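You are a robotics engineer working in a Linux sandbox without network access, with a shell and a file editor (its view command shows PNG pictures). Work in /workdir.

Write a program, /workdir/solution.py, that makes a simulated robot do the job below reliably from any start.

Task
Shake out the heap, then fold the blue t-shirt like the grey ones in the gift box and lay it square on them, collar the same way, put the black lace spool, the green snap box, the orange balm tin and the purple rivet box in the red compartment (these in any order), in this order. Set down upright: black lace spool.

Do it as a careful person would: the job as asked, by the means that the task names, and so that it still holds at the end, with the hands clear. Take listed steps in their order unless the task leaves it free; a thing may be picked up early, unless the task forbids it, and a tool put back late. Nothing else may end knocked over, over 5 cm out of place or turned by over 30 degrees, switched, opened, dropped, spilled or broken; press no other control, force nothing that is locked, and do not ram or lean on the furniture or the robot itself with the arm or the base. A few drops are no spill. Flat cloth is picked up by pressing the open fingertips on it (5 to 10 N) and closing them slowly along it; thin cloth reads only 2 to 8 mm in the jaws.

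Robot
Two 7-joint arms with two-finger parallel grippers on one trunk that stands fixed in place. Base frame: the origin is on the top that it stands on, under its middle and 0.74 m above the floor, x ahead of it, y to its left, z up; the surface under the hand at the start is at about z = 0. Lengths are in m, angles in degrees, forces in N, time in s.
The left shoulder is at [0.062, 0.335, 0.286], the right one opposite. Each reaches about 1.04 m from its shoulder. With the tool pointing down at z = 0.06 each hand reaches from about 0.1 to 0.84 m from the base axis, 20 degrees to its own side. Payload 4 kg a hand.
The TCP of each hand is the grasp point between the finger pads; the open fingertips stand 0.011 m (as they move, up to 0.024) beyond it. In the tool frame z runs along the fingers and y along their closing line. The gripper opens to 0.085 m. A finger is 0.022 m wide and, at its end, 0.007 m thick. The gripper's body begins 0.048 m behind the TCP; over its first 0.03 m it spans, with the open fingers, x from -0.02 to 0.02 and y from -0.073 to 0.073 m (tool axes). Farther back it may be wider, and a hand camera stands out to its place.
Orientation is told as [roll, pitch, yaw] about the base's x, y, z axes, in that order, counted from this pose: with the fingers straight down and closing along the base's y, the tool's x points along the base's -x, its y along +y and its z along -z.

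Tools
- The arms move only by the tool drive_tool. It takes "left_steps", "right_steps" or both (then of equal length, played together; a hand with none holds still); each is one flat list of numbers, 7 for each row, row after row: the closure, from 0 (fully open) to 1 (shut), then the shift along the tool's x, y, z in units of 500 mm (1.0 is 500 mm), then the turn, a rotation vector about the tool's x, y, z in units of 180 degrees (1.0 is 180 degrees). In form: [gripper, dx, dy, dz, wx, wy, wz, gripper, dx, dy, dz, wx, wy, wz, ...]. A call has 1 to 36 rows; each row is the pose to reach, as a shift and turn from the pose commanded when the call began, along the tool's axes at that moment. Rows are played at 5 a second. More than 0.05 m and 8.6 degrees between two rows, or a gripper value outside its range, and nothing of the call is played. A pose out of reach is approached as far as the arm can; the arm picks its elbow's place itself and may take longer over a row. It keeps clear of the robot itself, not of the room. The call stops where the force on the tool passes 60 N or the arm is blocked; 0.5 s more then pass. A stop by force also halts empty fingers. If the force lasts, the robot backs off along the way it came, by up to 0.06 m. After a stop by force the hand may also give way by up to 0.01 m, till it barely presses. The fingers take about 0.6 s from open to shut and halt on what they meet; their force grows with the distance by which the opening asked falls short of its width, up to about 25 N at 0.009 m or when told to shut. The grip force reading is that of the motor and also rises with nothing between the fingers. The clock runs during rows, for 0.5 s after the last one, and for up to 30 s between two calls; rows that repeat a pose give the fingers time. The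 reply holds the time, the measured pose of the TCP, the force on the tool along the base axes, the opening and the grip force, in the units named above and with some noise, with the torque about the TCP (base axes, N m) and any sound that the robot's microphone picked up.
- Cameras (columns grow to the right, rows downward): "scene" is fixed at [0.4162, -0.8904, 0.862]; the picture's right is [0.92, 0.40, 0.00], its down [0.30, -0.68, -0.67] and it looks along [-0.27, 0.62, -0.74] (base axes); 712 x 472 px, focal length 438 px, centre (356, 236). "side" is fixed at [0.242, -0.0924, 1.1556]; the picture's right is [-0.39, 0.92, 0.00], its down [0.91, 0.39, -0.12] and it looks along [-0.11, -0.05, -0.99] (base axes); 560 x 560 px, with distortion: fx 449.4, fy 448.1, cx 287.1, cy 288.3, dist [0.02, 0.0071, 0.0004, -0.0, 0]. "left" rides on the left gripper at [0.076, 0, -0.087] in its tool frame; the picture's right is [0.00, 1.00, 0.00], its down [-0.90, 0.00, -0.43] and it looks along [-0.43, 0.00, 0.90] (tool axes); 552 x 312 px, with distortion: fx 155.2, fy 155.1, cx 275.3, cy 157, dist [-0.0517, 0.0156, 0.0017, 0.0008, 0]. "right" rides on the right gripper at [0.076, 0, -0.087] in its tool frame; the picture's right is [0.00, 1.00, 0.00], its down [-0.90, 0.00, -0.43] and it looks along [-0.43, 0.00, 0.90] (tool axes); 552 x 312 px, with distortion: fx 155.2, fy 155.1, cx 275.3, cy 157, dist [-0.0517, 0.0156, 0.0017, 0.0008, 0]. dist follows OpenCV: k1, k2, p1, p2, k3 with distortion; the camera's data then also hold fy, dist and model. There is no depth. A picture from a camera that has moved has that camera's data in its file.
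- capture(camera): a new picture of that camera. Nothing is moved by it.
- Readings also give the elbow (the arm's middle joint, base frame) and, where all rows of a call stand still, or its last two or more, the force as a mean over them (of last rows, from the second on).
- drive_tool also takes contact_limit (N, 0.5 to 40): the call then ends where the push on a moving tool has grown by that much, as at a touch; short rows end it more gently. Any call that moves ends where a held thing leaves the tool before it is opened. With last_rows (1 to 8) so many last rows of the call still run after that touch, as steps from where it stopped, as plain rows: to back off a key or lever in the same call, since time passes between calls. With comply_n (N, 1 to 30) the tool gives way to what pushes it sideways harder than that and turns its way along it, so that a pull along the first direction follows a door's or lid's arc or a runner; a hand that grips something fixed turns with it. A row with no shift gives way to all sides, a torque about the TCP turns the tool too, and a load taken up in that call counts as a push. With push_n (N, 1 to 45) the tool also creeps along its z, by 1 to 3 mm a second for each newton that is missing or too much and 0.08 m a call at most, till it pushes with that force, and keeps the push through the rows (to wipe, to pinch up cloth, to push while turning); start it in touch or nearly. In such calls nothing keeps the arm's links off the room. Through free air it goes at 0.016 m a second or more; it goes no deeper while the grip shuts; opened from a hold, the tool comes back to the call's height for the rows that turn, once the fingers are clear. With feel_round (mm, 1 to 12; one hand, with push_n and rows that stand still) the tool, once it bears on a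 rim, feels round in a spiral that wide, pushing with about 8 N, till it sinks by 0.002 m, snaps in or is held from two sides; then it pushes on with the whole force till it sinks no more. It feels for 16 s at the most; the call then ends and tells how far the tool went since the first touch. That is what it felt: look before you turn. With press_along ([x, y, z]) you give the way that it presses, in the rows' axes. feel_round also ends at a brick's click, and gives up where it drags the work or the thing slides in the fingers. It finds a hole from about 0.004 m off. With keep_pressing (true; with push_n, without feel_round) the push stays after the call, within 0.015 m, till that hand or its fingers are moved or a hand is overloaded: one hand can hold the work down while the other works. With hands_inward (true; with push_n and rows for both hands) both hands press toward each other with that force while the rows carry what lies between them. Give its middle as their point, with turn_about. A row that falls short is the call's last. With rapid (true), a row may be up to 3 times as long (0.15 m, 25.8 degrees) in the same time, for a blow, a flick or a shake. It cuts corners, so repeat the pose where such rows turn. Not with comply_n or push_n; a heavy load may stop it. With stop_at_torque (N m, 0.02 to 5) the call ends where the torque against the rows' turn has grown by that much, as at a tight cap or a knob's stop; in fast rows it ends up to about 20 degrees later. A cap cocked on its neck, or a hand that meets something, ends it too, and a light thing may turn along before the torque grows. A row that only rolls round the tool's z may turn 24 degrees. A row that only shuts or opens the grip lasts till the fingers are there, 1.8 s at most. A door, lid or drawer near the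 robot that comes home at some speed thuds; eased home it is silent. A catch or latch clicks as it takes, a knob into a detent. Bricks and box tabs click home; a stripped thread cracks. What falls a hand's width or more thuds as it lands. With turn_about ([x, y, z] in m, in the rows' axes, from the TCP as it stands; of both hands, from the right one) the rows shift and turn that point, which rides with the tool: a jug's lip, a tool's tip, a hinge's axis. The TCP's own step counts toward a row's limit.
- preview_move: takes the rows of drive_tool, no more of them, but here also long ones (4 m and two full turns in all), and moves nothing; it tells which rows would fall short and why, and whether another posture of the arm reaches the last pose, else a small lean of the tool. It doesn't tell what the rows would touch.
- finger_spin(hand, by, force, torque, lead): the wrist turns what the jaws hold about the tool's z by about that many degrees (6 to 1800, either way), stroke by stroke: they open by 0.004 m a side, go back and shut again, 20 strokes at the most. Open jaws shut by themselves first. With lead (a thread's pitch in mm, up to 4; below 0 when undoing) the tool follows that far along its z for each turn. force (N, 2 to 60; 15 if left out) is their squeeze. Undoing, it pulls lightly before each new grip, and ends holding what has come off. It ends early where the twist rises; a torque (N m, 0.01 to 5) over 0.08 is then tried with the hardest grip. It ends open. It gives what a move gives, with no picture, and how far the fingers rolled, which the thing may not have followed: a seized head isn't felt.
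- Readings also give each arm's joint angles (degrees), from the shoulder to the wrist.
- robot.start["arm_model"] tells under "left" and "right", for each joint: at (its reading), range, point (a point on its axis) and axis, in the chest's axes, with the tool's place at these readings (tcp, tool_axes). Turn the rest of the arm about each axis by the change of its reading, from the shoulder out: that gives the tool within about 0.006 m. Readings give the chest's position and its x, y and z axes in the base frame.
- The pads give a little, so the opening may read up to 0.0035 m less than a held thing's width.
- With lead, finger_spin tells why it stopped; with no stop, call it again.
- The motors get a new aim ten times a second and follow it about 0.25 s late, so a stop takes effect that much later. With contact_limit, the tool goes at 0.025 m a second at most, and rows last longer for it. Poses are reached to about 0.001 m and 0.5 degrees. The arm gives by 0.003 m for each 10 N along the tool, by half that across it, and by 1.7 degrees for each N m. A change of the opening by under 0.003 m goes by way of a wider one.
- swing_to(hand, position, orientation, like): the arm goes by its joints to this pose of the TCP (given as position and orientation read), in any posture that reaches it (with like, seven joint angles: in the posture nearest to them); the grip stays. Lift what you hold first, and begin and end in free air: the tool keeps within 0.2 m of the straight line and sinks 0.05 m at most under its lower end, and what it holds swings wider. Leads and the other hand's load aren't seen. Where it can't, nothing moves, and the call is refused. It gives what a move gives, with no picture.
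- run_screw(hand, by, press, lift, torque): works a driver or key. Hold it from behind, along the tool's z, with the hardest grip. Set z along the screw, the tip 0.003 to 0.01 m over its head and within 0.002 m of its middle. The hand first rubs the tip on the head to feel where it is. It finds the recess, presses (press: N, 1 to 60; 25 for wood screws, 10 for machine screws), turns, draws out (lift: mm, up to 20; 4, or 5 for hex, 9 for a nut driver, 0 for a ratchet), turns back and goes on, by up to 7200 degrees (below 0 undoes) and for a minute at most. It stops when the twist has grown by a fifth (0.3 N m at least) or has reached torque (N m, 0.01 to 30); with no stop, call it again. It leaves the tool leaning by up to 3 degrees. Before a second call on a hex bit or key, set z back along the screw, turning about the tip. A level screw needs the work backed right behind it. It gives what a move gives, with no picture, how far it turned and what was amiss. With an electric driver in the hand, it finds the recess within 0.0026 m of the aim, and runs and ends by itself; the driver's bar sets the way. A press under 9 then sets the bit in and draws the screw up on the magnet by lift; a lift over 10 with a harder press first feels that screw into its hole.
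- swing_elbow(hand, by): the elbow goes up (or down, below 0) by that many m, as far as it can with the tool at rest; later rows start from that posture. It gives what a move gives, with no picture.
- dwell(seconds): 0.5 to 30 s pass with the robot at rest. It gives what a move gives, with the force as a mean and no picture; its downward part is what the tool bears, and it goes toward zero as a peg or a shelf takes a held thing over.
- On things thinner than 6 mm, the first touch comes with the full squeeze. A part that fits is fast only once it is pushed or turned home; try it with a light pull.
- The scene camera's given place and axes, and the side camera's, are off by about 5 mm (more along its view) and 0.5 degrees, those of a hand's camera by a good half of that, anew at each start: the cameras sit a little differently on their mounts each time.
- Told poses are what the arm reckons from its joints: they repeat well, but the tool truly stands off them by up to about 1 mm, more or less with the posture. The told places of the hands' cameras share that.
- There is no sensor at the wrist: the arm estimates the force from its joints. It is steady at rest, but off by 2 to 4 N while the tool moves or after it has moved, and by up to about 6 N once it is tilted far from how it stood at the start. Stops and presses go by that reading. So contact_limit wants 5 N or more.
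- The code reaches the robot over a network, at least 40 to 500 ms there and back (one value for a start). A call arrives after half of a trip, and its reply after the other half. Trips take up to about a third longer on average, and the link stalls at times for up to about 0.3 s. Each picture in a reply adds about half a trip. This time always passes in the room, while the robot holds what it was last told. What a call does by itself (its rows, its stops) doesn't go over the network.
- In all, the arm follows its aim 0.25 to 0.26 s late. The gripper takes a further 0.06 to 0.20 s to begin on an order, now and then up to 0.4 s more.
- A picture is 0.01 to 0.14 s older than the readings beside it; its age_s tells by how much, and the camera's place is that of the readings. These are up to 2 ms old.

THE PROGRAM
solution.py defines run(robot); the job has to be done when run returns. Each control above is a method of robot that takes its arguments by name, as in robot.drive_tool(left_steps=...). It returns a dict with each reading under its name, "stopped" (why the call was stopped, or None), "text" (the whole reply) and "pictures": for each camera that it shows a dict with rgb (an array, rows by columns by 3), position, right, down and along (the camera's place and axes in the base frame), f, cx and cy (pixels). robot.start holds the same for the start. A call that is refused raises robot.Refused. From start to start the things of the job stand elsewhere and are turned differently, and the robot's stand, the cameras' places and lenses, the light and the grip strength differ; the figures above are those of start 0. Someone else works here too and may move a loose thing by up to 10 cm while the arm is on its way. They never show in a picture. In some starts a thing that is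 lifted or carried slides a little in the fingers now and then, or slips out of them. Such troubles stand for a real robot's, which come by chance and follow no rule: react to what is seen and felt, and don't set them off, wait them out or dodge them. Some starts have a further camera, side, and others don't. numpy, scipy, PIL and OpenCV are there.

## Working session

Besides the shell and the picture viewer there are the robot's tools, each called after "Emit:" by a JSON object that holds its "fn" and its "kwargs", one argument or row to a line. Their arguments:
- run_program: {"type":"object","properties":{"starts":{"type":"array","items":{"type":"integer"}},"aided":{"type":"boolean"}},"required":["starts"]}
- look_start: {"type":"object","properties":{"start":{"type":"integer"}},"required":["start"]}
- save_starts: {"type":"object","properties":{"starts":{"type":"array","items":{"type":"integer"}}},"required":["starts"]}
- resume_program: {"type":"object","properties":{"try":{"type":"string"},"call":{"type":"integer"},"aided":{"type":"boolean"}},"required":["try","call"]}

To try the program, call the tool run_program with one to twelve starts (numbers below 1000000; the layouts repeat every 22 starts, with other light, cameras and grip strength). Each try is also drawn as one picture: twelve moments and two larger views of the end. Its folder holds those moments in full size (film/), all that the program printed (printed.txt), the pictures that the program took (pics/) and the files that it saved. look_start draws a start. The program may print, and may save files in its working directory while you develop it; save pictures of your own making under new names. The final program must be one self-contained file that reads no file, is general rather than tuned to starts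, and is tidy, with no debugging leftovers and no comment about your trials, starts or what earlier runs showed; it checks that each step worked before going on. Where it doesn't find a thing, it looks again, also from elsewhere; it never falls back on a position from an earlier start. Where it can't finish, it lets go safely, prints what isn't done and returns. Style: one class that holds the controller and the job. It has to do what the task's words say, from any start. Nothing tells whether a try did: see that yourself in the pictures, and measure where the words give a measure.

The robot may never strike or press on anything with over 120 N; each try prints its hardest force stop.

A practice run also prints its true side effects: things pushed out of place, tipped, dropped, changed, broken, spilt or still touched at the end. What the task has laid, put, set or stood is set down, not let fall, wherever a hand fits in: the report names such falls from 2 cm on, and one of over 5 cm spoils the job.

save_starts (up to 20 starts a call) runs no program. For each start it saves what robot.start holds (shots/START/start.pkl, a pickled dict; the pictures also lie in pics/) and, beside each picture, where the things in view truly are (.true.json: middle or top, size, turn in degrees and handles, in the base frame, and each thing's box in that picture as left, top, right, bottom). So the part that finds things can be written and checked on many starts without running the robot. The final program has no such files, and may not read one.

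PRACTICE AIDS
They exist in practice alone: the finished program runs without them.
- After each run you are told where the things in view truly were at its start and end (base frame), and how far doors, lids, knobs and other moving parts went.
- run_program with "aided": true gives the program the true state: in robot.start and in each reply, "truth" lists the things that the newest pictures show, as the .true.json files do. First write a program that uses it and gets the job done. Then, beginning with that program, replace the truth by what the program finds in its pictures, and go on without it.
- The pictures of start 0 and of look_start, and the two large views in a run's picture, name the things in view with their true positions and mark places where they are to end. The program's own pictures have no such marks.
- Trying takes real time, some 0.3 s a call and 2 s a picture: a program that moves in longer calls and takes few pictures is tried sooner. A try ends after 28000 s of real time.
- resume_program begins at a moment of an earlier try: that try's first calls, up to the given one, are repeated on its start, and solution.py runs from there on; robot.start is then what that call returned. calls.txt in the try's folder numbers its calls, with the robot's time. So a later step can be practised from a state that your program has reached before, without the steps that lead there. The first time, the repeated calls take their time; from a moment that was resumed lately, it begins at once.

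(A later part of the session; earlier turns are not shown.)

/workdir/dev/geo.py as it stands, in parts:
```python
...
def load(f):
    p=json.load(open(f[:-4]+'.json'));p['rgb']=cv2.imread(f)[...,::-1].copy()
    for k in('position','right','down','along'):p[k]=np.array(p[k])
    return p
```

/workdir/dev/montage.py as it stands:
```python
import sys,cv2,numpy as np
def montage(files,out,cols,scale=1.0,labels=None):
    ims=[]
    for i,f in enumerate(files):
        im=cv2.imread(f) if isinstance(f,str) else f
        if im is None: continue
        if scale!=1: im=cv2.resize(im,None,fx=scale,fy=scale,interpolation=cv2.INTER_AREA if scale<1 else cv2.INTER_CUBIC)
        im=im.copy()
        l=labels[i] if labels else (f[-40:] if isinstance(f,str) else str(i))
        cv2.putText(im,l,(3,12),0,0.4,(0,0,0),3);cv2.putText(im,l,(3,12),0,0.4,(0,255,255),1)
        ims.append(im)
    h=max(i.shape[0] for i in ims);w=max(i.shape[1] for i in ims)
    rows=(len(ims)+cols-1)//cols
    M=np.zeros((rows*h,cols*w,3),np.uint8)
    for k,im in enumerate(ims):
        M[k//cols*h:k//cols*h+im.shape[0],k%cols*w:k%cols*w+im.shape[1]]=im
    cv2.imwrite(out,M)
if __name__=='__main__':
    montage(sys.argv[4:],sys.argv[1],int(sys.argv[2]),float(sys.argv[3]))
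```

```bash
cd /workdir/dev; sed -n 1,330p job.py
```

```text
    # ------------------------------------------------------------------ looking

    def look_from(self, xy, z, heading=0.0):
        """A picture from the right hand, with its camera about over a place."""
        xy = np.asarray(xy) - 0.076 * direction(heading)
        poses = self.pinch_poses({"right": (xy, heading)}, (0,), 0.0, z)[1]
        self.move(poses or {"right": self.reach("right", xy, z, heading)}, grip=0.0)
        return self.picture("right")

    def overview(self, z):
        """Raise both hands over the free part of the table and take a plan view."""
        self.travel({"left": self.reach("left", (0.44, 0.02), 0.4, 0.0),
                     "right": self.reach("right", (0.34, -0.27), 0.42, 0.0)})
        return mosaic([self.picture(h) for h in HANDS], z)

    def survey(self, z=0.004):
        """A plan view of the table and the shirt in it."""
        view = self.overview(z)
        for place in LOOKOUTS:
            mask = shirt_mask(view, self.tray)
            if mask.sum() * CELL ** 2 > 0.004:
                return view, mask
            self.move({"left": self.rest("left")})
            view = mosaic([self.look_from(np.add(place, (0.1, 0)), 0.3)], z)
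        raise Trouble("the blue t-shirt is not to be seen")

    def find_box(self):
        """Measure the red compartment and the pile of grey shirts behind it."""
        for place in [(0.24, -0.57) if self.box is None else self.box[:2] - (0.04, 0), *LOOKOUTS[::-1]]:
            for _ in range(3):
                picture = self.look_from(place, 0.34)
                found = find_compartment(picture)
                if found is None:
                    break
                place = found[0][:2] - (0.04, 0)
                if np.linalg.norm(picture["position"][:2] - place) < 0.05:
                    self.box, self.box_size = found
                    return picture
        raise Trouble("the red compartment is not to be seen")

    def box_walls(self):
        """Points along the walls of the gift box and of its compartment."""
        compartment = RECTANGLE * (self.box_size + 0.004)
        whole = compartment.copy()
        whole[1:3, 0] = 2 * local(self.pile[:2], self.box)[0] + compartment[0, 0]
        return placed(np.vstack([along_edges(whole, 0.005), along_edges(compartment, 0.005)]), self.box)

    def look_around(self):
        """Bring the arms into their working posture and find the gift box, the tray and the free room."""
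        self.swing("left", self.reach("left", (0.44, 0.1), 0.4, 0.0))
        self.swing("right", self.reach("right", (0.35, -0.27), 0.42, 0.0))
        picture = self.find_box()
        self.pile, self.pile_size = find_pile(picture, self.box)
        slate = coloured(self.overview(0.008), "slate") & inside(MAP_XY, TABLE)
        tray = MAP_XY[largest_part(ndimage.binary_opening(slate, iterations=2))]
        self.tray = ndimage.binary_dilation(hull_mask(tray), iterations=3)
        self.room = CELL * ndimage.distance_transform_edt(~(self.tray | hull_mask(self.box_walls())))
        self.note('BOX', self.box, self.box_size, self.pile, self.pile_size, 'tray', tray.min(0), tray.max(0))

    # ------------------------------------------------------------------ taking hold of cloth

    def rest(self, hand):
        return self.reach(hand, (0.42, {"left": 0.33, "right": -0.5}[hand]), 0.4, 0.0)

    def grasps(self, hand, xy, heading, turns, closure, z):
        """Poses with both fingertips level at a place, as (cost, pose); the more upright, the cheaper."""
        choices = []
        for turn, lean in itertools.product(turns, range(-35, 36, 5)):
            p = by_tips(pose(xy, z, heading + turn, lean * direction(heading + turn)), closure)
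            if abs(p[3] - self.azimuth(hand, xy)) < 160 and self.at_ease(hand, p):
                choices.append((abs(near(turn, 0, 180)) / 3 + abs(turn) / 90 + abs(lean) + lean ** 2 / 100, p))
        return choices

    def tilts(self, hand, tips, way, best, least, away=(0.0, 0.0)):
        """Poses for the fingertips, tilted along a way by as near to the best angle as the arm allows, with costs."""
        choices = []
        for tilt, aside in itertools.product(range(best, least - 1, -5), range(-30, 31, 10)):
            p = by_tips(tilted(tilted(tips, aside * turned(way, 90)), tilt * way))
            if self.at_ease(hand, p) and self.at_ease(hand, p + pose(away, 0.02, 0)):
                choices.append((best - tilt + abs(aside) / 2 + aside ** 2 / 40, p))
        return choices

    def pinch_poses(self, spots, turns=range(-90, 91, 15), closure=0.55, z=0.0):
        """The best poses for pinching at spots given as (place, heading) for each hand: (cost, poses)."""
        return self.easiest({h: self.grasps(h, *spot, turns, closure, z) for h, spot in spots.items()})

    def pinch(self, poses, closure=0.55, sweeps=None, thickness=0.004):
        """Press the open fingertips on the cloth and close them along it; tell whether every hand has cloth."""
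        self.travel({h: raised(p, 0.1) for h, p in poses.items()}, grip=closure)
        self.move({h: raised(p, thickness + 0.02) for h, p in poses.items()})
        if any(np.linalg.norm(self.aim[h][:2] - p[:2]) > 0.01 or self.aim[h][2] > p[2] + 0.05 for h, p in poses.items()):
            self.note('NOT THERE')
            return False
        self.move({h: raised(p, thickness) for h, p in poses.items()}, step=0.01)
        self.play({h: [(self.aim[h] + share * pose(sweeps[h] if sweeps else (0, 0), 0, 0), closure + share * (1 - closure))
                       for share in (0, 0, 0, 0.25, 0.5, 0.75, 1, 1)] for h in poses}, push_n=7)
        self.note('pinched', [self.width(h) for h in poses])
        return self.holds(poses)

    def pinch_edge(self, poses, inward, bite, thickness):
        """Pinch with one finger this far inside an edge and the other beside the cloth; the poses are on the edge."""
        opening, ways = bite + 0.009, {h: direction(inward[h]) for h in poses}
        tilt = math.degrees((thickness - 0.004) / 2 / opening)
        shift = bite - opening / 2 - tip_length(1.0) * math.radians(tilt)
        return self.pinch({h: tilted(p + pose(shift * ways[h], 0, 0), tilt * ways[h]) for h, p in poses.items()},
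                          closure_for(opening), {h: opening / 2 * way for h, way in ways.items()}, thickness)

    def holds(self, hands):
        return all(0.0008 < self.width(h) < 0.025 for h in hands)

    def shake(self, hands, depth):
        self.play({h: [(raised(self.aim[h], -dz), 1.0) for dz in (depth, depth, 0, 0) * 2] for h in hands}, rapid=True)

    def release(self, hands, closure=0.4, away=(0.0, 0.0)):
        """Open the fingers, draw them off the cloth and raise them."""
        way = [(0, 0), (0, 0), (0.3, 0.002), (0.65, 0.005), (1, 0.012), (1, 0.05), (1, 0.09)]
        self.play({h: [(self.aim[h] + pose(share * np.asarray(away), dz, 0), closure) for share, dz in way] for h in hands})

    def put_down(self):
        """Lower whatever cloth the hands still hold on the free part of the table, and let go."""
        shut = [h for h in HANDS if self.grip[h] == 1]
        holding = [h for h in shut if self.holds([h])]
        if len(holding) == 1 and (self.aim[holding[0]][2] > 0.2 or self.aim[holding[0]][1] < -0.45):
            hand = holding[0]
            ways = {h: [raised(self.aim[h], max(0.3 - self.aim[h][2], 0)), self.rest(h), self.rest(h)] for h in HANDS}
            ways[hand][1:] = [self.reach(hand, (0.48, y), z, self.aim[hand][3]) for y, z in ((-0.2, 0.45), (0.15, 0.05))]
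            self.move(ways)
        elif holding:
            self.move({h: self.reach(h, self.aim[h][:2], min(0.05, self.aim[h][2]), self.aim[h][3], self.aim[h][4:])
                       for h in holding})
        if shut:
            self.release(shut)

    # ------------------------------------------------------------------ shaking out

    def pair(self, middle, z, turn, span, headings):
        """Both hands level, this far apart, the left one at the bearing turn from the right one."""
        return self.reach_both({h: (middle + SIDE[h] * span / 2 * direction(turn), z, headings[h]) for h in HANDS})

    def pair_now(self):
        left, right = self.aim["left"][:2], self.aim["right"][:2]
        return (left + right) / 2, near(bearing(left - right), 90), np.linalg.norm(left - right)

    def move_pair(self, stages, **options):
        return self.move({h: [stage[h] for stage in stages] for h in HANDS}, **options)

    def trail(self, spot, closing):
        """Lift the shirt by one spot, shake it and draw it out along the table; give its far end."""
        poses = self.pinch_poses({"right": (spot, self.heading_for("right", spot, closing))})[1]
        if poses is None:
            return None
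        self.move({"left": self.rest("left")})
        if not self.pinch(poses):
            return None
        top = self.reach("right", (0.46, -0.02), 0.66, -20.0, 45 * direction(38))
        self.move({"right": [raised(self.aim["right"], 0.06),
                             self.reach("right", self.aim["right"][:2], 0.22, self.aim["right"][3]), top]})
        if self.holds(["right"]):
            self.shake(["right"], 0.12)
        if not self.holds(["right"]):
            return None
        self.move({"right": [self.reach("right", (0.5, 0.1), 0.62, -20.0, 50 * direction(45)),
                             self.reach("right", (0.52, -0.5), 0.1, -90.0),
                             self.reach("right", (0.52, -0.68), 0.045, -90.0)],
                   "left": [self.rest("left"), *[self.reach("left", (0.43, y), 0.38, 0.0) for y in (0.0, -0.12)]]})
        view = mosaic([self.picture("left")], 0.005)
        mask = shirt_mask(view, self.tray) & (self.room > 0.03)
        if not (mask.any() and self.holds(["right"])):
            return None
        held = self.aim["right"][:2]
        end = corner(mask, lambda p: np.linalg.norm(p - held, axis=1))
        self.show("trail", view, mask, [end, held])
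        self.note("length", np.linalg.norm(end - held))
        return end

    def spread(self, headings, turn, widest, length, start, end):
        """Lift the shirt held in both hands, stretch and shake it, and draw it flat from start to end."""
        middle, turn_now, span = self.pair_now()
        span = min(span, widest) - 0.02
        before = {h: self.aim[h][3] for h in HANDS}
        above, top = np.array([0.43, -0.05]), np.clip(length + 0.09, 0.48, 0.54)
        stages = []
        for rise, share in ((0.1, 0), (0.4, 0), (0.7, 0.1), (0.9, 0.25), (1, 0.5), (1, 0.75), (1, 1)):
            stages.append(self.pair(middle + rise * (above - middle), 0.03 + rise * (top - 0.03),
                                    turn_now + share * (turn - turn_now), span,
                                    {h: before[h] + share * (headings[h] - before[h]) for h in HANDS}))
        if self.move_pair(stages) or not self.holds(HANDS):
            return False
        apart = pose((widest + 0.02 - span) / 2 * direction(turn), 0, 0)
        taut = self.move({h: self.aim[h] + SIDE[h] * apart for h in HANDS}, contact_limit=6)
        span = self.pair_now()[2] - 0.012
        self.note('span', span, widest, bool(taut))
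        self.move_pair([self.pair(above, top, turn, span, headings)])
        self.shake(HANDS, 0.07)
        if not self.holds(HANDS):
            return False
        way = [(0.1, min(length + 0.05, top)), (0, length + 0.01), (0.2, length - 0.05), (0.55, 0.55 * length), (0.92, 0.07), (1, 0.034)]
        stages = [self.pair(start + share * (end - start), z, turn, span, headings) for share, z in way]
        if self.move_pair(stages[:2]) or self.move_pair(stages[2:]) or not self.holds(HANDS):
            return False
        self.release(HANDS, away=0.02 * unit(end - start))
        return True

    def spread_by_ends(self, mask, away, tries):
        """Find two far-apart ends of the crumpled shirt and spread it between them."""
        spot = corner(mask, lambda p: p @ direction(away) - (at(self.room, p) < 0.04))
        closing = bearing(spot - MAP_XY[mask].mean(0)) + 90
        for left_over in reversed(range(tries)):
            spot, closing = self.trail(spot, closing), 0.0
            if spot is None:
                return
            if np.linalg.norm(spot - self.aim["right"][:2]) > 0.44 or not left_over:
                break
            self.release(["right"])
        poses = self.pinch_poses({"left": (spot, -90.0)})[1]
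        if poses and self.pinch(poses):
            self.spread(dict.fromkeys(HANDS, -90.0), 90.0, 0.54, 0.35, np.array([0.2, -0.1]), np.array([0.61, -0.1]))

    def plan_spread(self, picks, lie, front_up):
        """How to spread the shirt by two spots, each given in the pattern and on the table.

        Gives the poses for the pinch, the arguments of spread and the way the shirt will lie; None if out of reach.
        """
        if at(self.room, [place for _, place in picks]).min() < 0.028:
            return None
        plans = []
        for right, left in (picks, picks[::-1]):
            a, b = right[0], left[0]
            normal, offset = crease_between(a, b)
            span, line = np.linalg.norm(b - a), near(bearing(left[1] - right[1]), 90)
            by_hem = max(a[0], b[0]) < HEM_SPOT[0] + 0.02
            if span < 0.37:
                end = placed(HEM_SPOT * [1, 0], FLAT) if by_hem or span > 0.31 else np.array([0.49, 0.23])
                start, drawn, turn = np.array([min(0.575 - span / 2, 0.47), -0.425]), 90.0, 0.0
                cloth = on_table(CLOTH, np.array([*-turned((a + b) / 2, drawn - normal), drawn - normal, normal, offset]))
                while end[1] > 0.11 and at(self.tray, cloth + end + (-0.02, 0.02)).any():
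                    end = end - (0, 0.02)
            else:
                start, end, drawn, turn = np.array([0.2, -0.1]), np.array([0.63, -0.1]), 0.0, 90.0
            turns_over = abs(near(bearing(b - a) + drawn - normal - turn, 0)) > 90
            wanted, headings = {}, {}
            for hand, (point, place) in zip(HANDS, (left, right)):
                grain = near(bearing(on_table(point + 0.001 * (b - a), lie) - on_table(point, lie)), line)
                easy = (self.azimuth(hand, place) + self.azimuth(hand, (start + end) / 2) + grain - turn) / 2
                wanted[hand] = place, near(grain, easy, 180)
                headings[hand] = wanted[hand][1] + turn - grain
            cost, poses = self.pinch_poses(wanted) if abs(line - 85) < 125 else (0, None)
            if poses:
                length = offset - (PATTERN @ direction(normal)).min()
                result = np.array([*(end - turned((a + b) / 2, drawn - normal)), drawn - normal, normal, offset + by_hem])
                cost += abs(turn - line) / 10 + (500 if by_hem else 30) * (turns_over != front_up)
                plans.append((cost, poses, (headings, turn, span, length, start, end), result))
        return min(plans, key=lambda plan: plan[0])[1:] if plans else None

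    def open_out(self):
        """Shake the shirt out and spread it until it lies flat, face down, ready to be folded."""
        expected, misses = None, 0
        for attempt in range(self.attempts):
            view, mask = self.survey()
            openness = mask.sum() * CELL ** 2 / area(PATTERN)
            pairs, lie, front_up = [], FLAT, False
            if openness > 0.35:
                misfit, lie = fit_lie(mask, expected)
                front_up = face_up(view, mask, lie)
                hem, missing = hem_corners(mask, lie)
                self.note('STATE', attempt, 'misfit', misfit, 'open', openness, 'up', front_up, 'missing', missing, lie)
                in_place = abs(near(lie[2] - FLAT[2], 0)) < 10 and np.linalg.norm(lie[:2] - FLAT[:2]) < 0.045
                if in_place and openness > 0.89 and missing < 0.035 and not front_up:
                    frame, shoulders_off = middle_line(mask, lie)
                    self.note('MIDDLE', frame, shoulders_off)
                    if shoulders_off < 0.005:
                        self.show('flat', view, mask, [], layers(frame))
                        return mask, frame
                if misfit < 0.23:
                    pairs = [hem] * int(missing < 0.07) + good_pairs(free_edges(mask, lie), lie)
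            plan = next(filter(None, (self.plan_spread(picks, lie, front_up) for picks in pairs[misses // 2:])), None)
            self.show('state', view, mask, [p[:2] for p in plan[0].values()] if plan else [], layers(lie))
            expected = None
            if not plan:
                away = bearing((0.4, 0.05) - MAP_XY[mask].mean(0)) + (0, 50, -50)[attempt % 3]
                self.spread_by_ends(mask, away, 2 if openness < 0.35 else 1)
            elif self.pinch(plan[0]) and self.spread(*plan[1]):
                expected = plan[2]
            misses = misses + 1 if plan and expected is None else 0
            self.put_down()
        raise Trouble("the shirt could not be spread flat")

    # ------------------------------------------------------------------ folding

    def fold(self, edges, inward, thickness, bend):
        """Lay an edge over a crease. It is taken at one or two entries of (place, bearing of the pinch, distance)."""
        plans = []
        for hands in (HANDS, HANDS[::-1]) if len(edges) == 2 else (["right"],):
            entries = {h: edges[hands.index(h)] for h in sorted(hands)}
            spots = {h: (place, self.heading_for(h, place, closing)) for h, (place, closing, _) in entries.items()}
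            plans.append((*self.pinch_poses(spots, (-180, 0, 180)), entries))
        _, poses, entries = min(plans, key=lambda plan: plan[0])
        if poses is None:
            self.note('NO FOLD POSES', edges)
            return
        way, options = direction(inward), {}
        for hand, (place, closing, distance) in entries.items():
            held = place + BITE * direction(closing)
            end = held + (2 * (distance - (held - place) @ way) - bend) * way
            options[hand] = self.tilts(hand, pose(end, 0.012 + 2 * thickness, poses[hand][3]), -way, FOLD_TILT, -45, 0.03 * way)
        ends = self.easiest(options)[1]
        if len(poses) == 1:
            self.move({"left": self.rest("left")})
        if ends and self.pinch_edge(poses, {h: entry[1] for h, entry in entries.items()}, BITE, thickness):
            arcs = {h: [raised(self.aim[h] + (1 - math.cos(t)) / 2 * (ends[h] - self.aim[h]),
                               0.75 * (distance - BITE + 0.005) * math.sin(t)) for t in np.linspace(0, math.pi, 13)[1:]]
                    for h, (_, _, distance) in entries.items()}
            if not self.move(arcs, step=0.03):
                self.snap('scene', 'right')
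                self.release(poses, 0.77, 0.03 * way)
        self.put_down()

    def fold_side(self, mask, frame, side, crease):
        """Fold one side in at this distance from the middle line, and tuck in a sleeve that juts out."""
        for _ in range(4):
            cloth = local(MAP_XY[mask], frame) * [1, side]
            along = np.arange(extent(cloth, 0, crease - 0.02, 0.02)[0] + 0.022, 0.18, 0.004)
            beyond = np.array([extent(cloth, 1, u)[1] for u in along]) - crease
            bump = beyond - ndimage.grey_opening(beyond, 30, mode="nearest")
            self.note('SIDE', side, (1000 * beyond[::6]).astype(int), 'bump', bump.max())
            if np.percentile(beyond, 70) > 0.028:
                sleeve = np.argmax(np.where(np.abs(along - 0.11) < 0.03, beyond + along / 2, -1))
                picks = [(along[k], beyond[k], 0.0) for k in (0, sleeve) if beyond[k] > 0.028]
            elif np.minimum(bump, beyond)[along > -0.05].max() > 0.012:
```

```bash
cd /workdir/dev; sed -n 331,620p job.py; cat devtools.py e6.py fake.py mk.sh t6.py
```

```text
                tip = np.argmax(bump * (along > -0.05))
                picks = [(along[tip], max(beyond[tip], beyond[tip] - bump[tip] + BITE + 0.002), 0.025)]
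            else:
                picks = []
            if not picks:
                break
            edges = []
            for u, distance, extra in picks:
                distance -= max(0.0, placed([u, side * (crease + distance)], frame)[0] - (WALL - 0.068))
                edges.append((placed([u, side * (crease + distance)], frame), frame[2] - 90 * side, distance + extra))
            self.fold(edges, frame[2] - 90 * side, 0.004, 0.007)
            view, mask = self.survey(0.006)
            self.show('side', view, mask, [e[0] for e in edges], [placed(RECTANGLE * [0.475, 2 * crease] - [0.0175, 0], frame)])
        return mask

    def fold_in_half(self, mask, frame):
        """Lay the hem on the shoulders."""
        for _ in range(3):
            cloth = local(MAP_XY[mask], frame)
            hem, collar = cloth[:, 0].min(), cloth[:, 0].max()
            if collar - hem < 0.38:
                break
            edges = []
            for side, border in zip((-1, 1), extent(cloth, 1, hem + 0.03, 0.01)):
                v = border - side * (0.02 - CORNER_TURN * 0.0003)
                u = extent(cloth, 0, border - side * 0.015, 0.008)[0]
                edges.append((placed([u, v], frame), frame[2] - side * CORNER_TURN, (collar - 0.006 - u) / 2))
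            self.fold(edges, frame[2], 0.008, 0.0)
            view, mask = self.survey(0.01)
            self.show('half', view, mask, [e[0] for e in edges])
            self.snap('scene')
        return mask

    # ------------------------------------------------------------------ laying on the pile

    def carry_to_pile(self, mask, frame, size):
        """Take the folded shirt by its fold in both hands and draw it, face up, as far on to the pile as they reach."""
        cloth, span, bite = local(MAP_XY[mask], frame), size[1] - 0.05, BITE + 0.006
        length, ahead = size[0] - bite, direction(self.pile[2])

        def tips(hand, middle, z, turn):
            outward = SIDE[hand] * direction(turn + 90)
            return pose(middle + span / 2 * outward, z, turn - 90, -{"left": 25, "right": 0}[hand] * outward)

        def station(middle, z, turn, best):
            return self.easiest({h: self.tilts(h, tips(h, middle, z, turn), direction(turn), best, -CARRY_TILT)
                                 for h in HANDS}, 0.035)[1]

        turn = near(frame[2] + 180, 90)
        edges = {h: placed([extent(cloth, 0, -SIDE[h] * span / 2, 0.008)[0], 0], frame) for h in HANDS}
        lifted = edges["left"] + 0.14 * direction(frame[2])
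        stages = [station(edges["left"] + shift * direction(frame[2]), z, turn, 0) for shift, z in ((0.045, 0.08), (0.12, 0.23))]
        for end in np.arange(-0.07, 0.08, 0.01):
            if station(placed([end, 0], self.pile), PILE_HEIGHT + 0.02, self.pile[2], 0):
                break
        start, top = placed([end + length + 0.03, 0], self.pile), length + 0.075
        stages += [station(lifted + share * (start - lifted) + (0.04 * math.sin(math.pi * share), 0), top,
                           turn + share * (self.pile[2] - turn), round(20 * share)) for share in np.linspace(0, 1, 6)]
        stages += [station(placed([end + u, 0], self.pile), PILE_HEIGHT + z, self.pile[2], best) for u, z, best in (
            (length - 0.03, length - 0.04, 20), (0.5 * length, 0.5 * length, 20), (0.03, 0.045, 10), (0, 0.02, 0))]
        self.note('CARRY end', end, [s and np.round(s['left'][4:]).tolist() for s in stages])
        poses = {h: by_tips(tips(h, edges[h], 0.004, turn), 0.55) for h in HANDS}
        if not all(stages) or not self.pinch_edge(poses, dict.fromkeys(HANDS, frame[2]), bite, 0.014):
            return False
        if self.move_pair(stages[:3], step=0.03) or not self.holds(HANDS):
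            return False
        self.snap('scene')
        if self.move_pair(stages[3:8], step=0.03) or not self.holds(HANDS):
            return False
        self.snap('scene')
        self.move_pair(stages[8:], step=0.02)
        self.snap('scene')
        self.release(HANDS, 0.65)
        self.move({"left": [raised(stages[-3]["left"], 0.04), self.reach("left", (0.36, -0.2), 0.25, -60.0), self.rest("left")]})
        return True

    def square_up(self, length):
        """Draw the folded shirt by an edge until it lies square on the pile; give its frame, size and jut."""
        for left_over in reversed(range(5)):
            view = mosaic([self.look_from(placed([0.07, 0], self.pile), 0.32)], PILE_HEIGHT + 0.008)
            mask = shirt_mask(view, self.tray)
            if not mask.any():
                return None
            frame, size, jut = squared(mask, self.pile[2])
            self.show('pile', view, mask, [], [placed(RECTANGLE * self.pile_size, self.pile)])
            self.snap('scene')
            error, twist = local(self.pile[:2], frame), math.radians(self.pile[2] - frame[2])
            if error[0] < -0.03:
                error[0] -= (length - size[0]) / 2
            self.note('PILE', error, math.degrees(twist), size, jut)
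            axis = int(abs(error[1]) > -error[0])
            if not left_over or abs(error[axis]) < 0.008:
                return frame, size, jut
            cloth, outward = local(MAP_XY[mask], frame), np.sign(error) * (np.arange(2) == axis)
            edges = [extent(cloth, axis, s, 0.008)[int(error[axis] > 0)] * np.abs(outward) + s * (outward == 0)
                     for s in np.arange(-0.04, 0.041, 0.005)]
            edge = min(edges, key=lambda r: abs((turned(r, 90) @ error) / (r @ r + 0.085 ** 2) - twist) + 20 * r[1 - axis] ** 2)
            self.draw_edge(placed(edge, frame), placed(edge + error, frame), frame[2] + bearing(-outward), math.degrees(twist))

    def draw_edge(self, edge, goal, inward, twist):
        """Pinch an edge of the shirt on the pile and slide it to a goal."""
        way, bite = direction(inward), BITE + 0.006
        poses = self.pinch_poses({"right": (edge, self.heading_for("right", edge, inward))}, (-180, 0, 180), z=PILE_HEIGHT)[1]
        if poses and self.pinch_edge(poses, {"right": inward}, bite, 0.012):
            goal = self.pile[:2] + turned(goal + bite * way - self.pile[:2], twist)
            tips = pose(goal, PILE_HEIGHT + 0.014, poses["right"][3] + twist, poses["right"][4:])
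            end = self.easiest({"right": self.tilts("right", tips, way, 35, -20, -0.03 * way)})[1]
            if end:
                self.move({"right": [raised(self.aim["right"], 0.012), end["right"]]}, step=0.012)
                self.snap('scene')
            self.release(["right"], 0.7, -0.03 * way)
        elif self.grip["right"] == 1:
            self.release(["right"], 0.7)

    def pack_shirt(self):
        """Shake out, fold and lay the shirt; begin again where the outcome is not neat."""
        mask, frame = self.open_out()
        for side in (1, -1):
            mask = self.fold_side(mask, frame, side, self.pile_size[1] / 2)
        mask = self.fold_in_half(mask, frame)
        frame, size, jut = squared(mask, frame[2])
        self.note('FOLDED', frame, size, jut)
        for _ in range(2):
            if np.abs(size - self.pile_size).max() > 0.05:
                break
            if self.carry_to_pile(mask, frame, size):
                self.square_up(size[0])
                return
            self.put_down()
            mask = self.survey(0.01)[1]
            frame, size, jut = squared(mask, frame[2])
        raise Trouble("the shirt could not be folded neatly")

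    # ------------------------------------------------------------------ small things

    def floor_at(self, xy):
        if (np.abs(local(xy, self.pile)) < self.pile_size / 2).all():
            return PILE_HEIGHT + 0.015
        return 0.004 if at(self.room, xy) == 0 else 0.0

    def locate(self, name):
        """Look for a thing, first where it was last known to be and then from other places."""
        for x, y in [self.stands[name][:2]] * 2 + LOOKOUTS if name in self.stands else LOOKOUTS:
            picture = self.look_from((np.clip(x + 0.12, 0.25, 0.64), min(y, 0.15)), 0.22)
            for other in THINGS:
                stand = find_thing(picture, other, self.floor_at) if other == name or other not in self.stands else None
                if stand is not None:
                    self.stands[other] = stand
                if other == name:
                    found = stand
            self.note('LOCATE', name, found)
            if found is not None:
                return found
        raise Trouble(f"the {name} is not to be seen")

    def obstacles(self, name):
        """Points on the walls of the box and round the other things."""
        others = [np.vstack([points[:, :2] for points, _ in solid(other, stand, 0.0)]).astype(np.float32)
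                  for other, stand in self.stands.items() if other != name]
        return np.vstack([self.box_walls()] + [along_edges(cv2.convexHull(points)[:, 0], 0.005) for points in others])

    def grasp_for(self, name, stand):
        """How to take a thing: the pose, the opening, and by how much the hand is to tip it up."""
        place, floor, obstacles = stand[:2], self.floor_at(stand[:2]), self.obstacles(name)
        if name == SPOOL and stand[3]:
            heading = near(stand[2] + 180 if stand[3] == 90 else -90, self.azimuth("right", place))
            p = pose(place, floor + 0.023, heading, 50 * direction(heading))
            p[:3] -= 0.008 * tool_axes(p)[:, 2]
            in_the_way = inside(local(obstacles, [*place, heading]), (-0.13, 0.04, -0.08, 0.08)).any()
            if abs(heading) < 140 and self.at_ease("right", p) and at(self.room, place) > 0.05 and not in_the_way:
                return p, 0.075, 90
        body = np.vstack([points[:, :2] for points, _ in solid(name, stand, floor)])
        headings = stand[2] % 90 + np.arange(-180, 180, 90) if "box" in name or stand[3] == 90 else range(-90, 91, 15)
        choices = []
        for heading in headings:
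            along, across = np.abs(local(obstacles, [*place, heading])).T
            width = np.ptp(body @ direction(heading + 90))
            for spare in (0.075 - width, 0.016, 0.009):
                room = np.maximum(along - 0.011, across - (width + spare) / 2 - 0.008).min()
                penalty = abs(heading) / 2 + 20000 * max(0.004 - room, 0) - 1000 * spare
                choices += [(cost + penalty, p, width + spare)
                            for cost, p in self.grasps("right", place, heading, (0,), 0.5, floor + 0.011)]
        if not choices:
            raise Trouble(f"the {name} is out of reach")
        _, p, opening = min(choices, key=lambda choice: choice[0])
        p[:2] = place - 0.012 * tool_axes(p)[:2, 2]
        return p, opening, 0

    def take(self, name):
        """Grip a thing, looking once more from close by; give by how much it is to be tipped, or None at a miss."""
        stand = self.stands[name]
        if name == SPOOL and stand[3] == 90 and at(self.room, stand[:2]) > 0.05:
            end_on = stand[:2] + 0.13 * direction(near(stand[2], bearing(FREE_PLACE + (0.05, 0) - stand[:2]), 180))
            seen = find_thing(self.look_from(end_on + (0.03, 0), 0.1), name, self.floor_at)
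            stand = stand if seen is None else seen
        for _ in range(4):
            self.move({"right": raised(self.grasp_for(name, stand)[0], 0.07)}, grip=0.1)
            before, stand = stand, find_thing(self.picture("right"), name, self.floor_at)
            self.note('CLOSE', name, stand)
            if stand is None:
                return None
            stand[2] = near(stand[2], before[2], 180)
            self.stands[name] = stand
            if np.linalg.norm(stand[:2] - before[:2]) < 0.007 and stand[3] == before[3]:
                break
        grasp, opening, tip = self.grasp_for(name, stand)
        self.move({"right": raised(grasp, 0.045)}, grip=closure_for(opening))
        self.move({"right": grasp}, contact_limit=8)
        if self.aim["right"][2] < grasp[2] + 0.008:
            self.jaws(["right"], closure_for(min(opening, 0.056)), 1.0)
            self.note('item width', self.width('right'))
            if 0.028 < self.width("right") < 0.053:
                return tip
        self.let_go(opening)
        return None

    def let_go(self, opening):
        self.jaws(["right"], *[closure_for(opening)] * 2)
        self.move({"right": raised(self.aim["right"], 0.09)})

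    def set_down(self, goal):
        """Lower the thing in the hand until it stands; tell whether it got down to about the goal."""
        self.move({"right": raised(goal, 0.03)}, step=0.02)
        for limit in (6, 9):
            if self.aim["right"][2] > goal[2] + 0.006:
                self.move({"right": raised(goal, -0.006)}, contact_limit=limit)
        return self.aim["right"][2] < goal[2] + 0.02

    def carry(self, name, tip):
        """Take the thing in the hand low over the table to its place; a spool that is not yet upright, to a free one."""
        stand, grasp = self.stands[name], self.aim["right"]
        middle = solid(name, stand, self.floor_at(stand[:2]))[0][0].mean(0)
        held = tool_axes(grasp).T @ (middle - grasp[:3])
        lean = grasp[4:] @ direction(grasp[3]) - tip

        def goal_at(place, heading):
            self.stands[name] = np.array([*place, stand[2] + heading - grasp[3], stand[3] - tip])
            p = pose(place, solid(name, self.stands[name], self.floor_at(place))[0][0].mean(0)[2], heading, lean * direction(heading))
            return p - [*tool_axes(p) @ held, 0, 0, 0]

        if name == SPOOL and stand[3] != tip:
            goal = goal_at(FREE_PLACE, -90.0 if tip else near(grasp[3] + 90 - stand[2], 0, 180))
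        else:
            goal = goal_at(placed([0, SLOTS[name]], self.box), self.box[2])
        out = np.array([FREE_PLACE[0], min(grasp[1], 0.06)])
        blocked = cKDTree(self.obstacles(name)).query(np.linspace(middle[:2], out, 40)[1:])[0].min() < 0.04
        rise = 0.06 if blocked else 0.025
        before = pose((max(FREE_PLACE[0], goal[0]), goal[1]), goal[2] + 0.025, goal[3], goal[4:])
        way = [raised(grasp, rise), pose(out, grasp[2] + rise, grasp[3], grasp[4:]), before, raised(before, 0.02), raised(goal, 0.045)]
        if tip:
            way.insert(2, pose(FREE_PLACE, before[2] + 0.01, goal[3], goal[4:]))
        if self.move({"right": way}) or self.width("right") < 0.02 or not self.set_down(goal):
            if self.width("right") < 0.02:
                self.stands[name][:2] = self.aim["right"][:2]
                self.move({"right": raised(self.aim["right"], 0.09)})
                return
            goal = goal_at(FREE_PLACE, goal[3])
            self.move({"right": [raised(self.aim["right"], 0.03), raised(before, 0.04), raised(goal, 0.05)]})
            self.set_down(goal)
        self.let_go(self.width("right") + 0.009)

    def in_compartment(self, name, stand, slack):
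        across, along = local(stand[:2], self.box)
        return abs(across) < 0.022 and abs(along) < 0.11 and abs(along - SLOTS[name]) < slack and not (name == SPOOL and stand[3])

    def stow(self, name, slack=0.012):
        """Put a thing in the red compartment and see that it is there."""
        for _ in range(7):
            if self.in_compartment(name, self.locate(name), slack):
                return
            tip = self.take(name)
            if tip is not None:
                self.carry(name, tip)
        if not self.in_compartment(name, self.locate(name), math.inf):
            raise Trouble(f"the {name} could not be put in the compartment")

    def pack_things(self):
        self.move({"left": self.rest("left") + pose((0.08, 0), 0, 0)})
        self.find_box()
        self.swing("right", self.reach("right", (0.38, -0.3), 0.25, 0.0))
        for name in THINGS:
            self.stow(name)
        for name in THINGS:
            self.stow(name, math.inf)


import time, pickle
class Dev(Job):
    def __init__(self, robot):
        self.n = 0; self.t0 = time.time(); self.logf = open('log.txt', 'w'); self.k = 0; self.last_truth=None
        super().__init__(robot)
    def note(self, *a):
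        print(*[np.round(x, 3).tolist() if isinstance(x, (np.ndarray, float, np.floating)) else x for x in a], file=self.logf, flush=True)
    def truth(self, name='blue t-shirt'):
        for t in self.now.get('truth') or []:
            if t['name'] == name: return t
    def call(self, name, **a):
        try:
            r = super().call(name, **a)
        except self.robot.Refused as e:
            self.note('REFUSED', name, str(e)); raise
        self.n += 1
        if name == 'capture':
            t = self.truth()
            self.note(f'#{self.n} cap', a['camera'], *( (t.get('own_corners'), t.get('neck'), t.get('lies_open'), t.get('top_z')) if t else ()))
        elif name != 'preview_move':
            s = ''
            for h in HANDS:
                if h + '_steps' in a or a.get('hand') == h:
                    m = self.measured(h)
                    s += f" | {h[0]} {np.round(m[:3],4).tolist()} {[round(v) for v in m[3:]]} F{r[h+'_wrist_force']} w{r[h+'_gripper_width']} g{r[h+'_grip_force']} q{[round(v) for v in r[h+'_joint angles']]}".replace(', ', ' ')
            self.note(f"#{self.n} {name[:5]} t={r['time']:.1f}/{time.time()-self.t0:.0f}", s, ('STOP ' + r['stopped']) if r.get('stopped') else '')
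            extra = [l for l in r['text'].split('\n') if l and not l.startswith(('time', 'left_', 'right_', 'chest', 'left joints allow', 'right joints allow', 'stopped in'))]
            if extra: self.note('   TEXT', *extra)
        return r
    def snap(self, *cams):
        for c in cams: self.call('capture', camera=c)
    def show(self, name, view, mask=None, points=(), lines=()):
        im = cv2.resize(np.clip(view[..., ::-1], 0, 255).astype(np.uint8), None, fx=2, fy=2, interpolation=cv2.INTER_CUBIC)
        px = lambda p: ((np.asarray(p)[..., :2] - MAP_ORIGIN) / CELL * 2 + 0.5)[..., ::-1].round().astype(np.int32)
        if mask is not None:
            cs, _ = cv2.findContours(cv2.resize(mask.astype(np.uint8), None, fx=2, fy=2, interpolation=cv2.INTER_NEAREST), cv2.RETR_LIST, cv2.CHAIN_APPROX_NONE)
            cv2.drawContours(im, cs, -1, (255, 255, 255), 1)
        for l in lines: cv2.polylines(im, [px(l)], True, (0, 255, 0), 1)
        for i, p in enumerate(points): cv2.circle(im, tuple(int(v) for v in px(p)), 5, [(0, 0, 255), (0, 255, 255), (255, 0, 255), (0, 255, 0)][i % 4], -1)
        cv2.imwrite(f'v{self.n:03d}_{name}.jpg', im[::-1, ::-1])

def run(robot):
    import traceback
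    global BITE,FOLD_TILT,CORNER_TURN,CARRY_TILT
    j=Dev(robot); j.attempts=7
    k=int(abs(robot.start['left_position'][0]*1e4)+0.5)
    BITE=(0.018,0.024)[k%2]; CORNER_TURN=(0,40)[k//2%2]; CARRY_TILT=(15,40)[k//4%2]
    j.note('VARIANT',BITE,CORNER_TURN,CARRY_TILT)
    j.look_around()
    try: j.pack_shirt()
    except Exception: j.note('ERROR',traceback.format_exc()); j.put_down()
    try: j.pack_things()
    except Exception: j.note('ERROR',traceback.format_exc())
"""A stand-in robot without physics, to catch plain errors and unreachable poses before a real try."""
import sys,pickle,numpy as np,math
sys.path.insert(0,'/workdir')
import solution as S
from scipy.spatial.transform import Rotation as Rot
from geo import load
class Fake:
    class Refused(Exception): pass
    def __init__(s,pics=()):
        s.start=pickle.load(open('/workdir/shots/0/start.pkl','rb'));s.r=dict(s.start);s.r['text']='';s.pics=list(pics);s.j=S.Job(s);s.worst=[];s.w=0.004
    def R(s,h): return Rot.from_euler('xyz',s.r[h+'_orientation'],degrees=True).as_matrix()*[-1,1,-1]
    def drive_tool(s,**a):
        st={h:(np.array(s.r[h+'_position']),s.R(h),np.reshape(a[h+'_steps'],(-1,7))) for h in S.HANDS if h+'_steps' in a}
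        n={len(v[2]) for v in st.values()};assert len(n)==1;n=n.pop();assert 1<=n<=36
        k=3 if a.get('rapid') else 1;warn=set()
        for i in range(n):
            for h,(p,R,rows) in st.items():
                P=p+R@rows[i,1:4]*0.5;RR=R@Rot.from_rotvec(rows[i,4:]*math.pi).as_matrix()
                assert np.linalg.norm(P-s.r[h+'_position'])<=0.05*k+1e-6 and Rot.from_matrix(RR.T@s.R(h)).magnitude()<=math.radians(8.6*k) and 0<=rows[i,0]<=1,(h,i)
                s.r[h+'_position']=P.tolist();s.r[h+'_orientation']=Rot.from_matrix(RR*[-1,1,-1]).as_euler('xyz',degrees=True).tolist()
                s.r[h+'_gripper_width']=max(s.w,0.085*(1-rows[i,0]))
            s.j.now=s.r;ps={h:s.j.measured(h) for h in S.HANDS};ok=True
            for h in st:
                q=s.j.posture(h,ps[h])
                if q is None: warn.add(h+' out of reach');ok=False;continue
                s.r[h+'_joint angles']=q.tolist()
                if q[3]>145 or abs(q[5])>117 or abs(q[6])>172: warn.add(h+' limit '+('q4' if q[3]>145 else 'q6' if abs(q[5])>117 else 'q7'))
                w=s.j.skeleton(h,ps[h])[2]
                if w[0]>0.645 or w[2]>0.92 or (ps[h][:3]+S.tool_axes(ps[h])@[0.1,0,-0.09])[0]>0.7: warn.add(h+' room')
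            if ok and s.j.arm_gap(ps)<0.025: warn.add('gap')
        s.r['time']+=n/5+0.8
        if warn: print('WARN t=%.1f'%s.r['time'],warn,{h:ps[h].round(2).tolist() for h in st})
        return dict(s.r)
    def swing_to(s,hand,position,orientation,like=None):
        s.r[hand+'_position']=position;s.r[hand+'_orientation']=orientation;return dict(s.r)
    def dwell(s,seconds): return dict(s.r)
    def capture(s,camera):
        p=s.start['pictures'][camera]
        if camera in S.HANDS and s.pics:
            p=load(s.pics.pop(0))
        return {**s.r,'pictures':{camera:p}}
cd /workdir/dev; cat core.py job.py devtools.py $1 > ../solution.py; python3 -c "import ast;ast.parse(open('../solution.py').read())"; date
from fake import *
import os,time
os.chdir('tmp');f=Fake()
def fresh():
    j=S.Dev(f);j.now=dict(f.r);j.grip={h:0. for h in S.HANDS};j.swing('left', j.reach('left',(0.44,0.04),0.42,0.0));j.swing('right', j.reach('right',(0.35,-0.27),0.42,0.0));j.fold_tilt=30;j.fold_closure=0.6;j.carry_closure=0.3
    o=j.pinch
    def pinch(p,*a): print('  pinch',{h:v.round(2).tolist() for h,v in p.items()});return o(p,*a)
    j.pinch=pinch
    return j
A=lambda j:{h:v.round(2).tolist() for h,v in j.aim.items()}
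rect=lambda lie,u0,u1:S.filled([S.placed(np.array([[u0,-.103],[u0,.103],[u1,.103],[u1,-.103]]),lie)])>0
for d in ([0,0,0],[0.02,-0.02,4],[-0.02,-0.02,-4]):
    lie=S.FLAT+[*d,0,0];print(lie)
    for s in (-1,1): j=fresh();print(j.fold_side(S.filled(S.layers(lie))>0,lie,s,0.102),A(j))
    j=fresh();print(j.fold_in_half(rect(lie,-0.255,0.22),lie),A(j))
for box in ([0.273,-0.534,14],[0.271,-0.599,-13],[0.294,-0.616,-18],[0.319,-0.537,12],[0.305,-0.552,-4]):
    box=np.array(box);j=fresh();print(j.carry_to_pile(rect(lie,-0.015,0.22),lie,np.array([*S.placed([-0.18,0],box),box[2]]),0.235),A(j)['right'])
    f.r['truth']=[dict(name='red compartment',top=[*box[:2],0],yaw=box[2]-90)]+[dict(name=n,centre=[x,0.185,0],yaw=-90) for n,x in (('purple rivet box',0.271),('orange balm tin',0.199),('green snap box',0.127),('black lace spool',0.055))]
    j=fresh();S.items(j)
for x in (0.271,0.199,0.127,0.055): print(j.grasps('right',np.array([x,0.185]),0,(0,),0.5,0.014)[0])
```

```bash
cd /workdir/dev; cat viz.py geo.py | head -80; python3 -c "
import pickle;b=pickle.load(open('boxes.pkl','rb'));print(type(b));print([list(map(lambda v:round(float(v),3),x)) for x in (b if isinstance(b,list) else b.values() if isinstance(b,dict) else b)])"; ls ../runs/007_start0 | head -40; ls ../runs/007_start0/pics | head -20
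```

```text
import core as C, numpy as np, cv2, re, glob
from geo import load
from montage import montage
def draw(view,mask=None,points=(),lines=(),crop=(0.1,0.72,-0.5,0.3),truth=()):
    im = cv2.resize(np.clip(view[..., ::-1], 0, 255).astype(np.uint8), None, fx=2, fy=2, interpolation=cv2.INTER_CUBIC)
    px = lambda p: ((np.asarray(p)[..., :2] - C.MAP_ORIGIN) / C.CELL * 2 + 0.5)[..., ::-1].round().astype(np.int32)
    if mask is not None:
        cs, _ = cv2.findContours(cv2.resize(mask.astype(np.uint8), None, fx=2, fy=2, interpolation=cv2.INTER_NEAREST), cv2.RETR_LIST, cv2.CHAIN_APPROX_NONE)
        cv2.drawContours(im, cs, -1, (255, 255, 255), 1)
    for i,l in enumerate(lines): cv2.polylines(im, [px(l)], True, [(0, 255, 0),(0,200,255),(255,0,255)][i%3], 2)
    for i, p in enumerate(points): cv2.circle(im, tuple(int(v) for v in px(p)), 7, [(0, 0, 255), (0, 255, 255), (255, 0, 255), (0, 255, 0)][i % 4], -1)
    for n,p in zip('HHSSN',truth): cv2.putText(im,n,tuple(int(v) for v in px(p)+[-8,8]),0,0.8,(0,0,0),2)
    im=im[::-1,::-1];x0,x1,y0,y1=crop
    return im[int((0.72-x1)*1000):int((0.72-x0)*1000),int((0.42-y1)*1000):int((0.42-y0)*1000)].copy()
def caps(d):
    """(call number, camera, file, truth) of each capture"""
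    files=[f for f in sorted(glob.glob(d+'/pics/*.png')) if not f.split('/')[-1].startswith('000')]
    out=[]
    L=[l for l in open(d+'/log.txt') if re.match(r'#\d+ cap',l)]
    for l,f in zip(L,files[-len(L):]):
        v=[float(x) for x in re.findall(r'-?\d+\.\d+',l)]
        out.append((int(l.split()[0][1:]),l.split()[2],f,np.reshape(v[:15],(-1,3))))
    return out
def runs(r): return sorted(glob.glob(f'../runs/{r}_*'),key=lambda d:int(re.search(r'start(\d+)',d).group(1)))
import numpy as np,cv2,pickle,json
def project(p,P):
    P=np.asarray(P,float)-np.asarray(p['position'])
    z=P@np.asarray(p['along']);x=P@np.asarray(p['right'])/z;y=P@np.asarray(p['down'])/z
    if 'dist' in p:
        k1,k2,p1,p2,k3=p['dist'];r=x*x+y*y;s=1+k1*r+k2*r*r+k3*r**3
        x,y=x*s+2*p1*x*y+p2*(r+2*x*x),y*s+p1*(r+2*y*y)+2*p2*x*y
    u=p['f']*x+p['cx'];v=p.get('fy',p['f'])*y+p['cy']
    u=np.where(z>0.01,u,-1e4);v=np.where(z>0.01,v,-1e4)
    return np.stack([u,v],-1)
def top(p,x0=-0.15,x1=0.7,y0=-0.9,y1=0.5,res=0.001,z=0,grid=False):
    xs=np.arange(x1,x0,-res);ys=np.arange(y1,y0,-res)
    X,Y=np.meshgrid(xs,ys,indexing='ij')
    uv=project(p,np.stack([X,Y,np.full_like(X,z)],-1)).astype(np.float32)
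    im=cv2.remap(np.ascontiguousarray(p['rgb'][...,::-1]),uv[...,0],uv[...,1],cv2.INTER_CUBIC)
    if grid:
        for x in np.arange(np.ceil(x0*10),x1*10):
            r=int((x1-x/10)/res);cv2.line(im,(0,r),(im.shape[1],r),(0,255,0),1);cv2.putText(im,'%.1f'%(x/10),(0,r),0,0.4,(0,255,255),1)
        for y in np.arange(np.ceil(y0*10),y1*10):
            c=int((y1-y/10)/res);cv2.line(im,(c,0),(c,im.shape[0]),(0,255,0),1);cv2.putText(im,'%.1f'%(y/10),(c,10),0,0.4,(0,255,255),1)
    return im
def load(f):
    p=json.load(open(f[:-4]+'.json'));p['rgb']=cv2.imread(f)[...,::-1].copy()
    for k in('position','right','down','along'):p[k]=np.array(p[k])
    return p
<class 'dict'>
[[0.273, -0.534, 14.0], [0.318, -0.587, 1.0], [0.294, -0.616, -18.0], [0.305, -0.552, -4.0], [0.307, -0.58, 3.0], [0.294, -0.592, -5.0], [0.311, -0.612, -14.0], [0.287, -0.581, -8.0], [0.283, -0.575, -6.0], [0.31, -0.542, 12.0], [0.312, -0.549, 14.0], [0.27, -0.574, 1.0], [0.319, -0.537, 12.0], [0.303, -0.572, -5.0], [0.271, -0.599, -13.0], [0.32, -0.61, -6.0], [0.311, -0.576, 6.0], [0.324, -0.594, -11.0], [0.275, -0.539, 5.0], [0.268, -0.56, -1.0], [0.311, -0.604, -14.0], [0.282, -0.582, 4.0]]
calls.txt
film
film.png
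log.txt
pics
printed.txt
solution.py
v005_state.jpg
v014_trail.jpg
v024_trail.jpg
v039_state.jpg
v054_state.jpg
v069_state.jpg
v084_flat.jpg
v095_side.jpg
v106_side.jpg
v117_half.jpg
v137_pile.jpg
000_left.json
000_left.png
000_right.json
000_right.png
000_scene.json
000_scene.png
000_side.json
000_side.png
006_left.json
006_left.png
007_right.json
007_right.png
020_left.json
020_left.png
035_left.json
035_left.png
047_scene.json
047_scene.png
054_left.json
054_left.png
```

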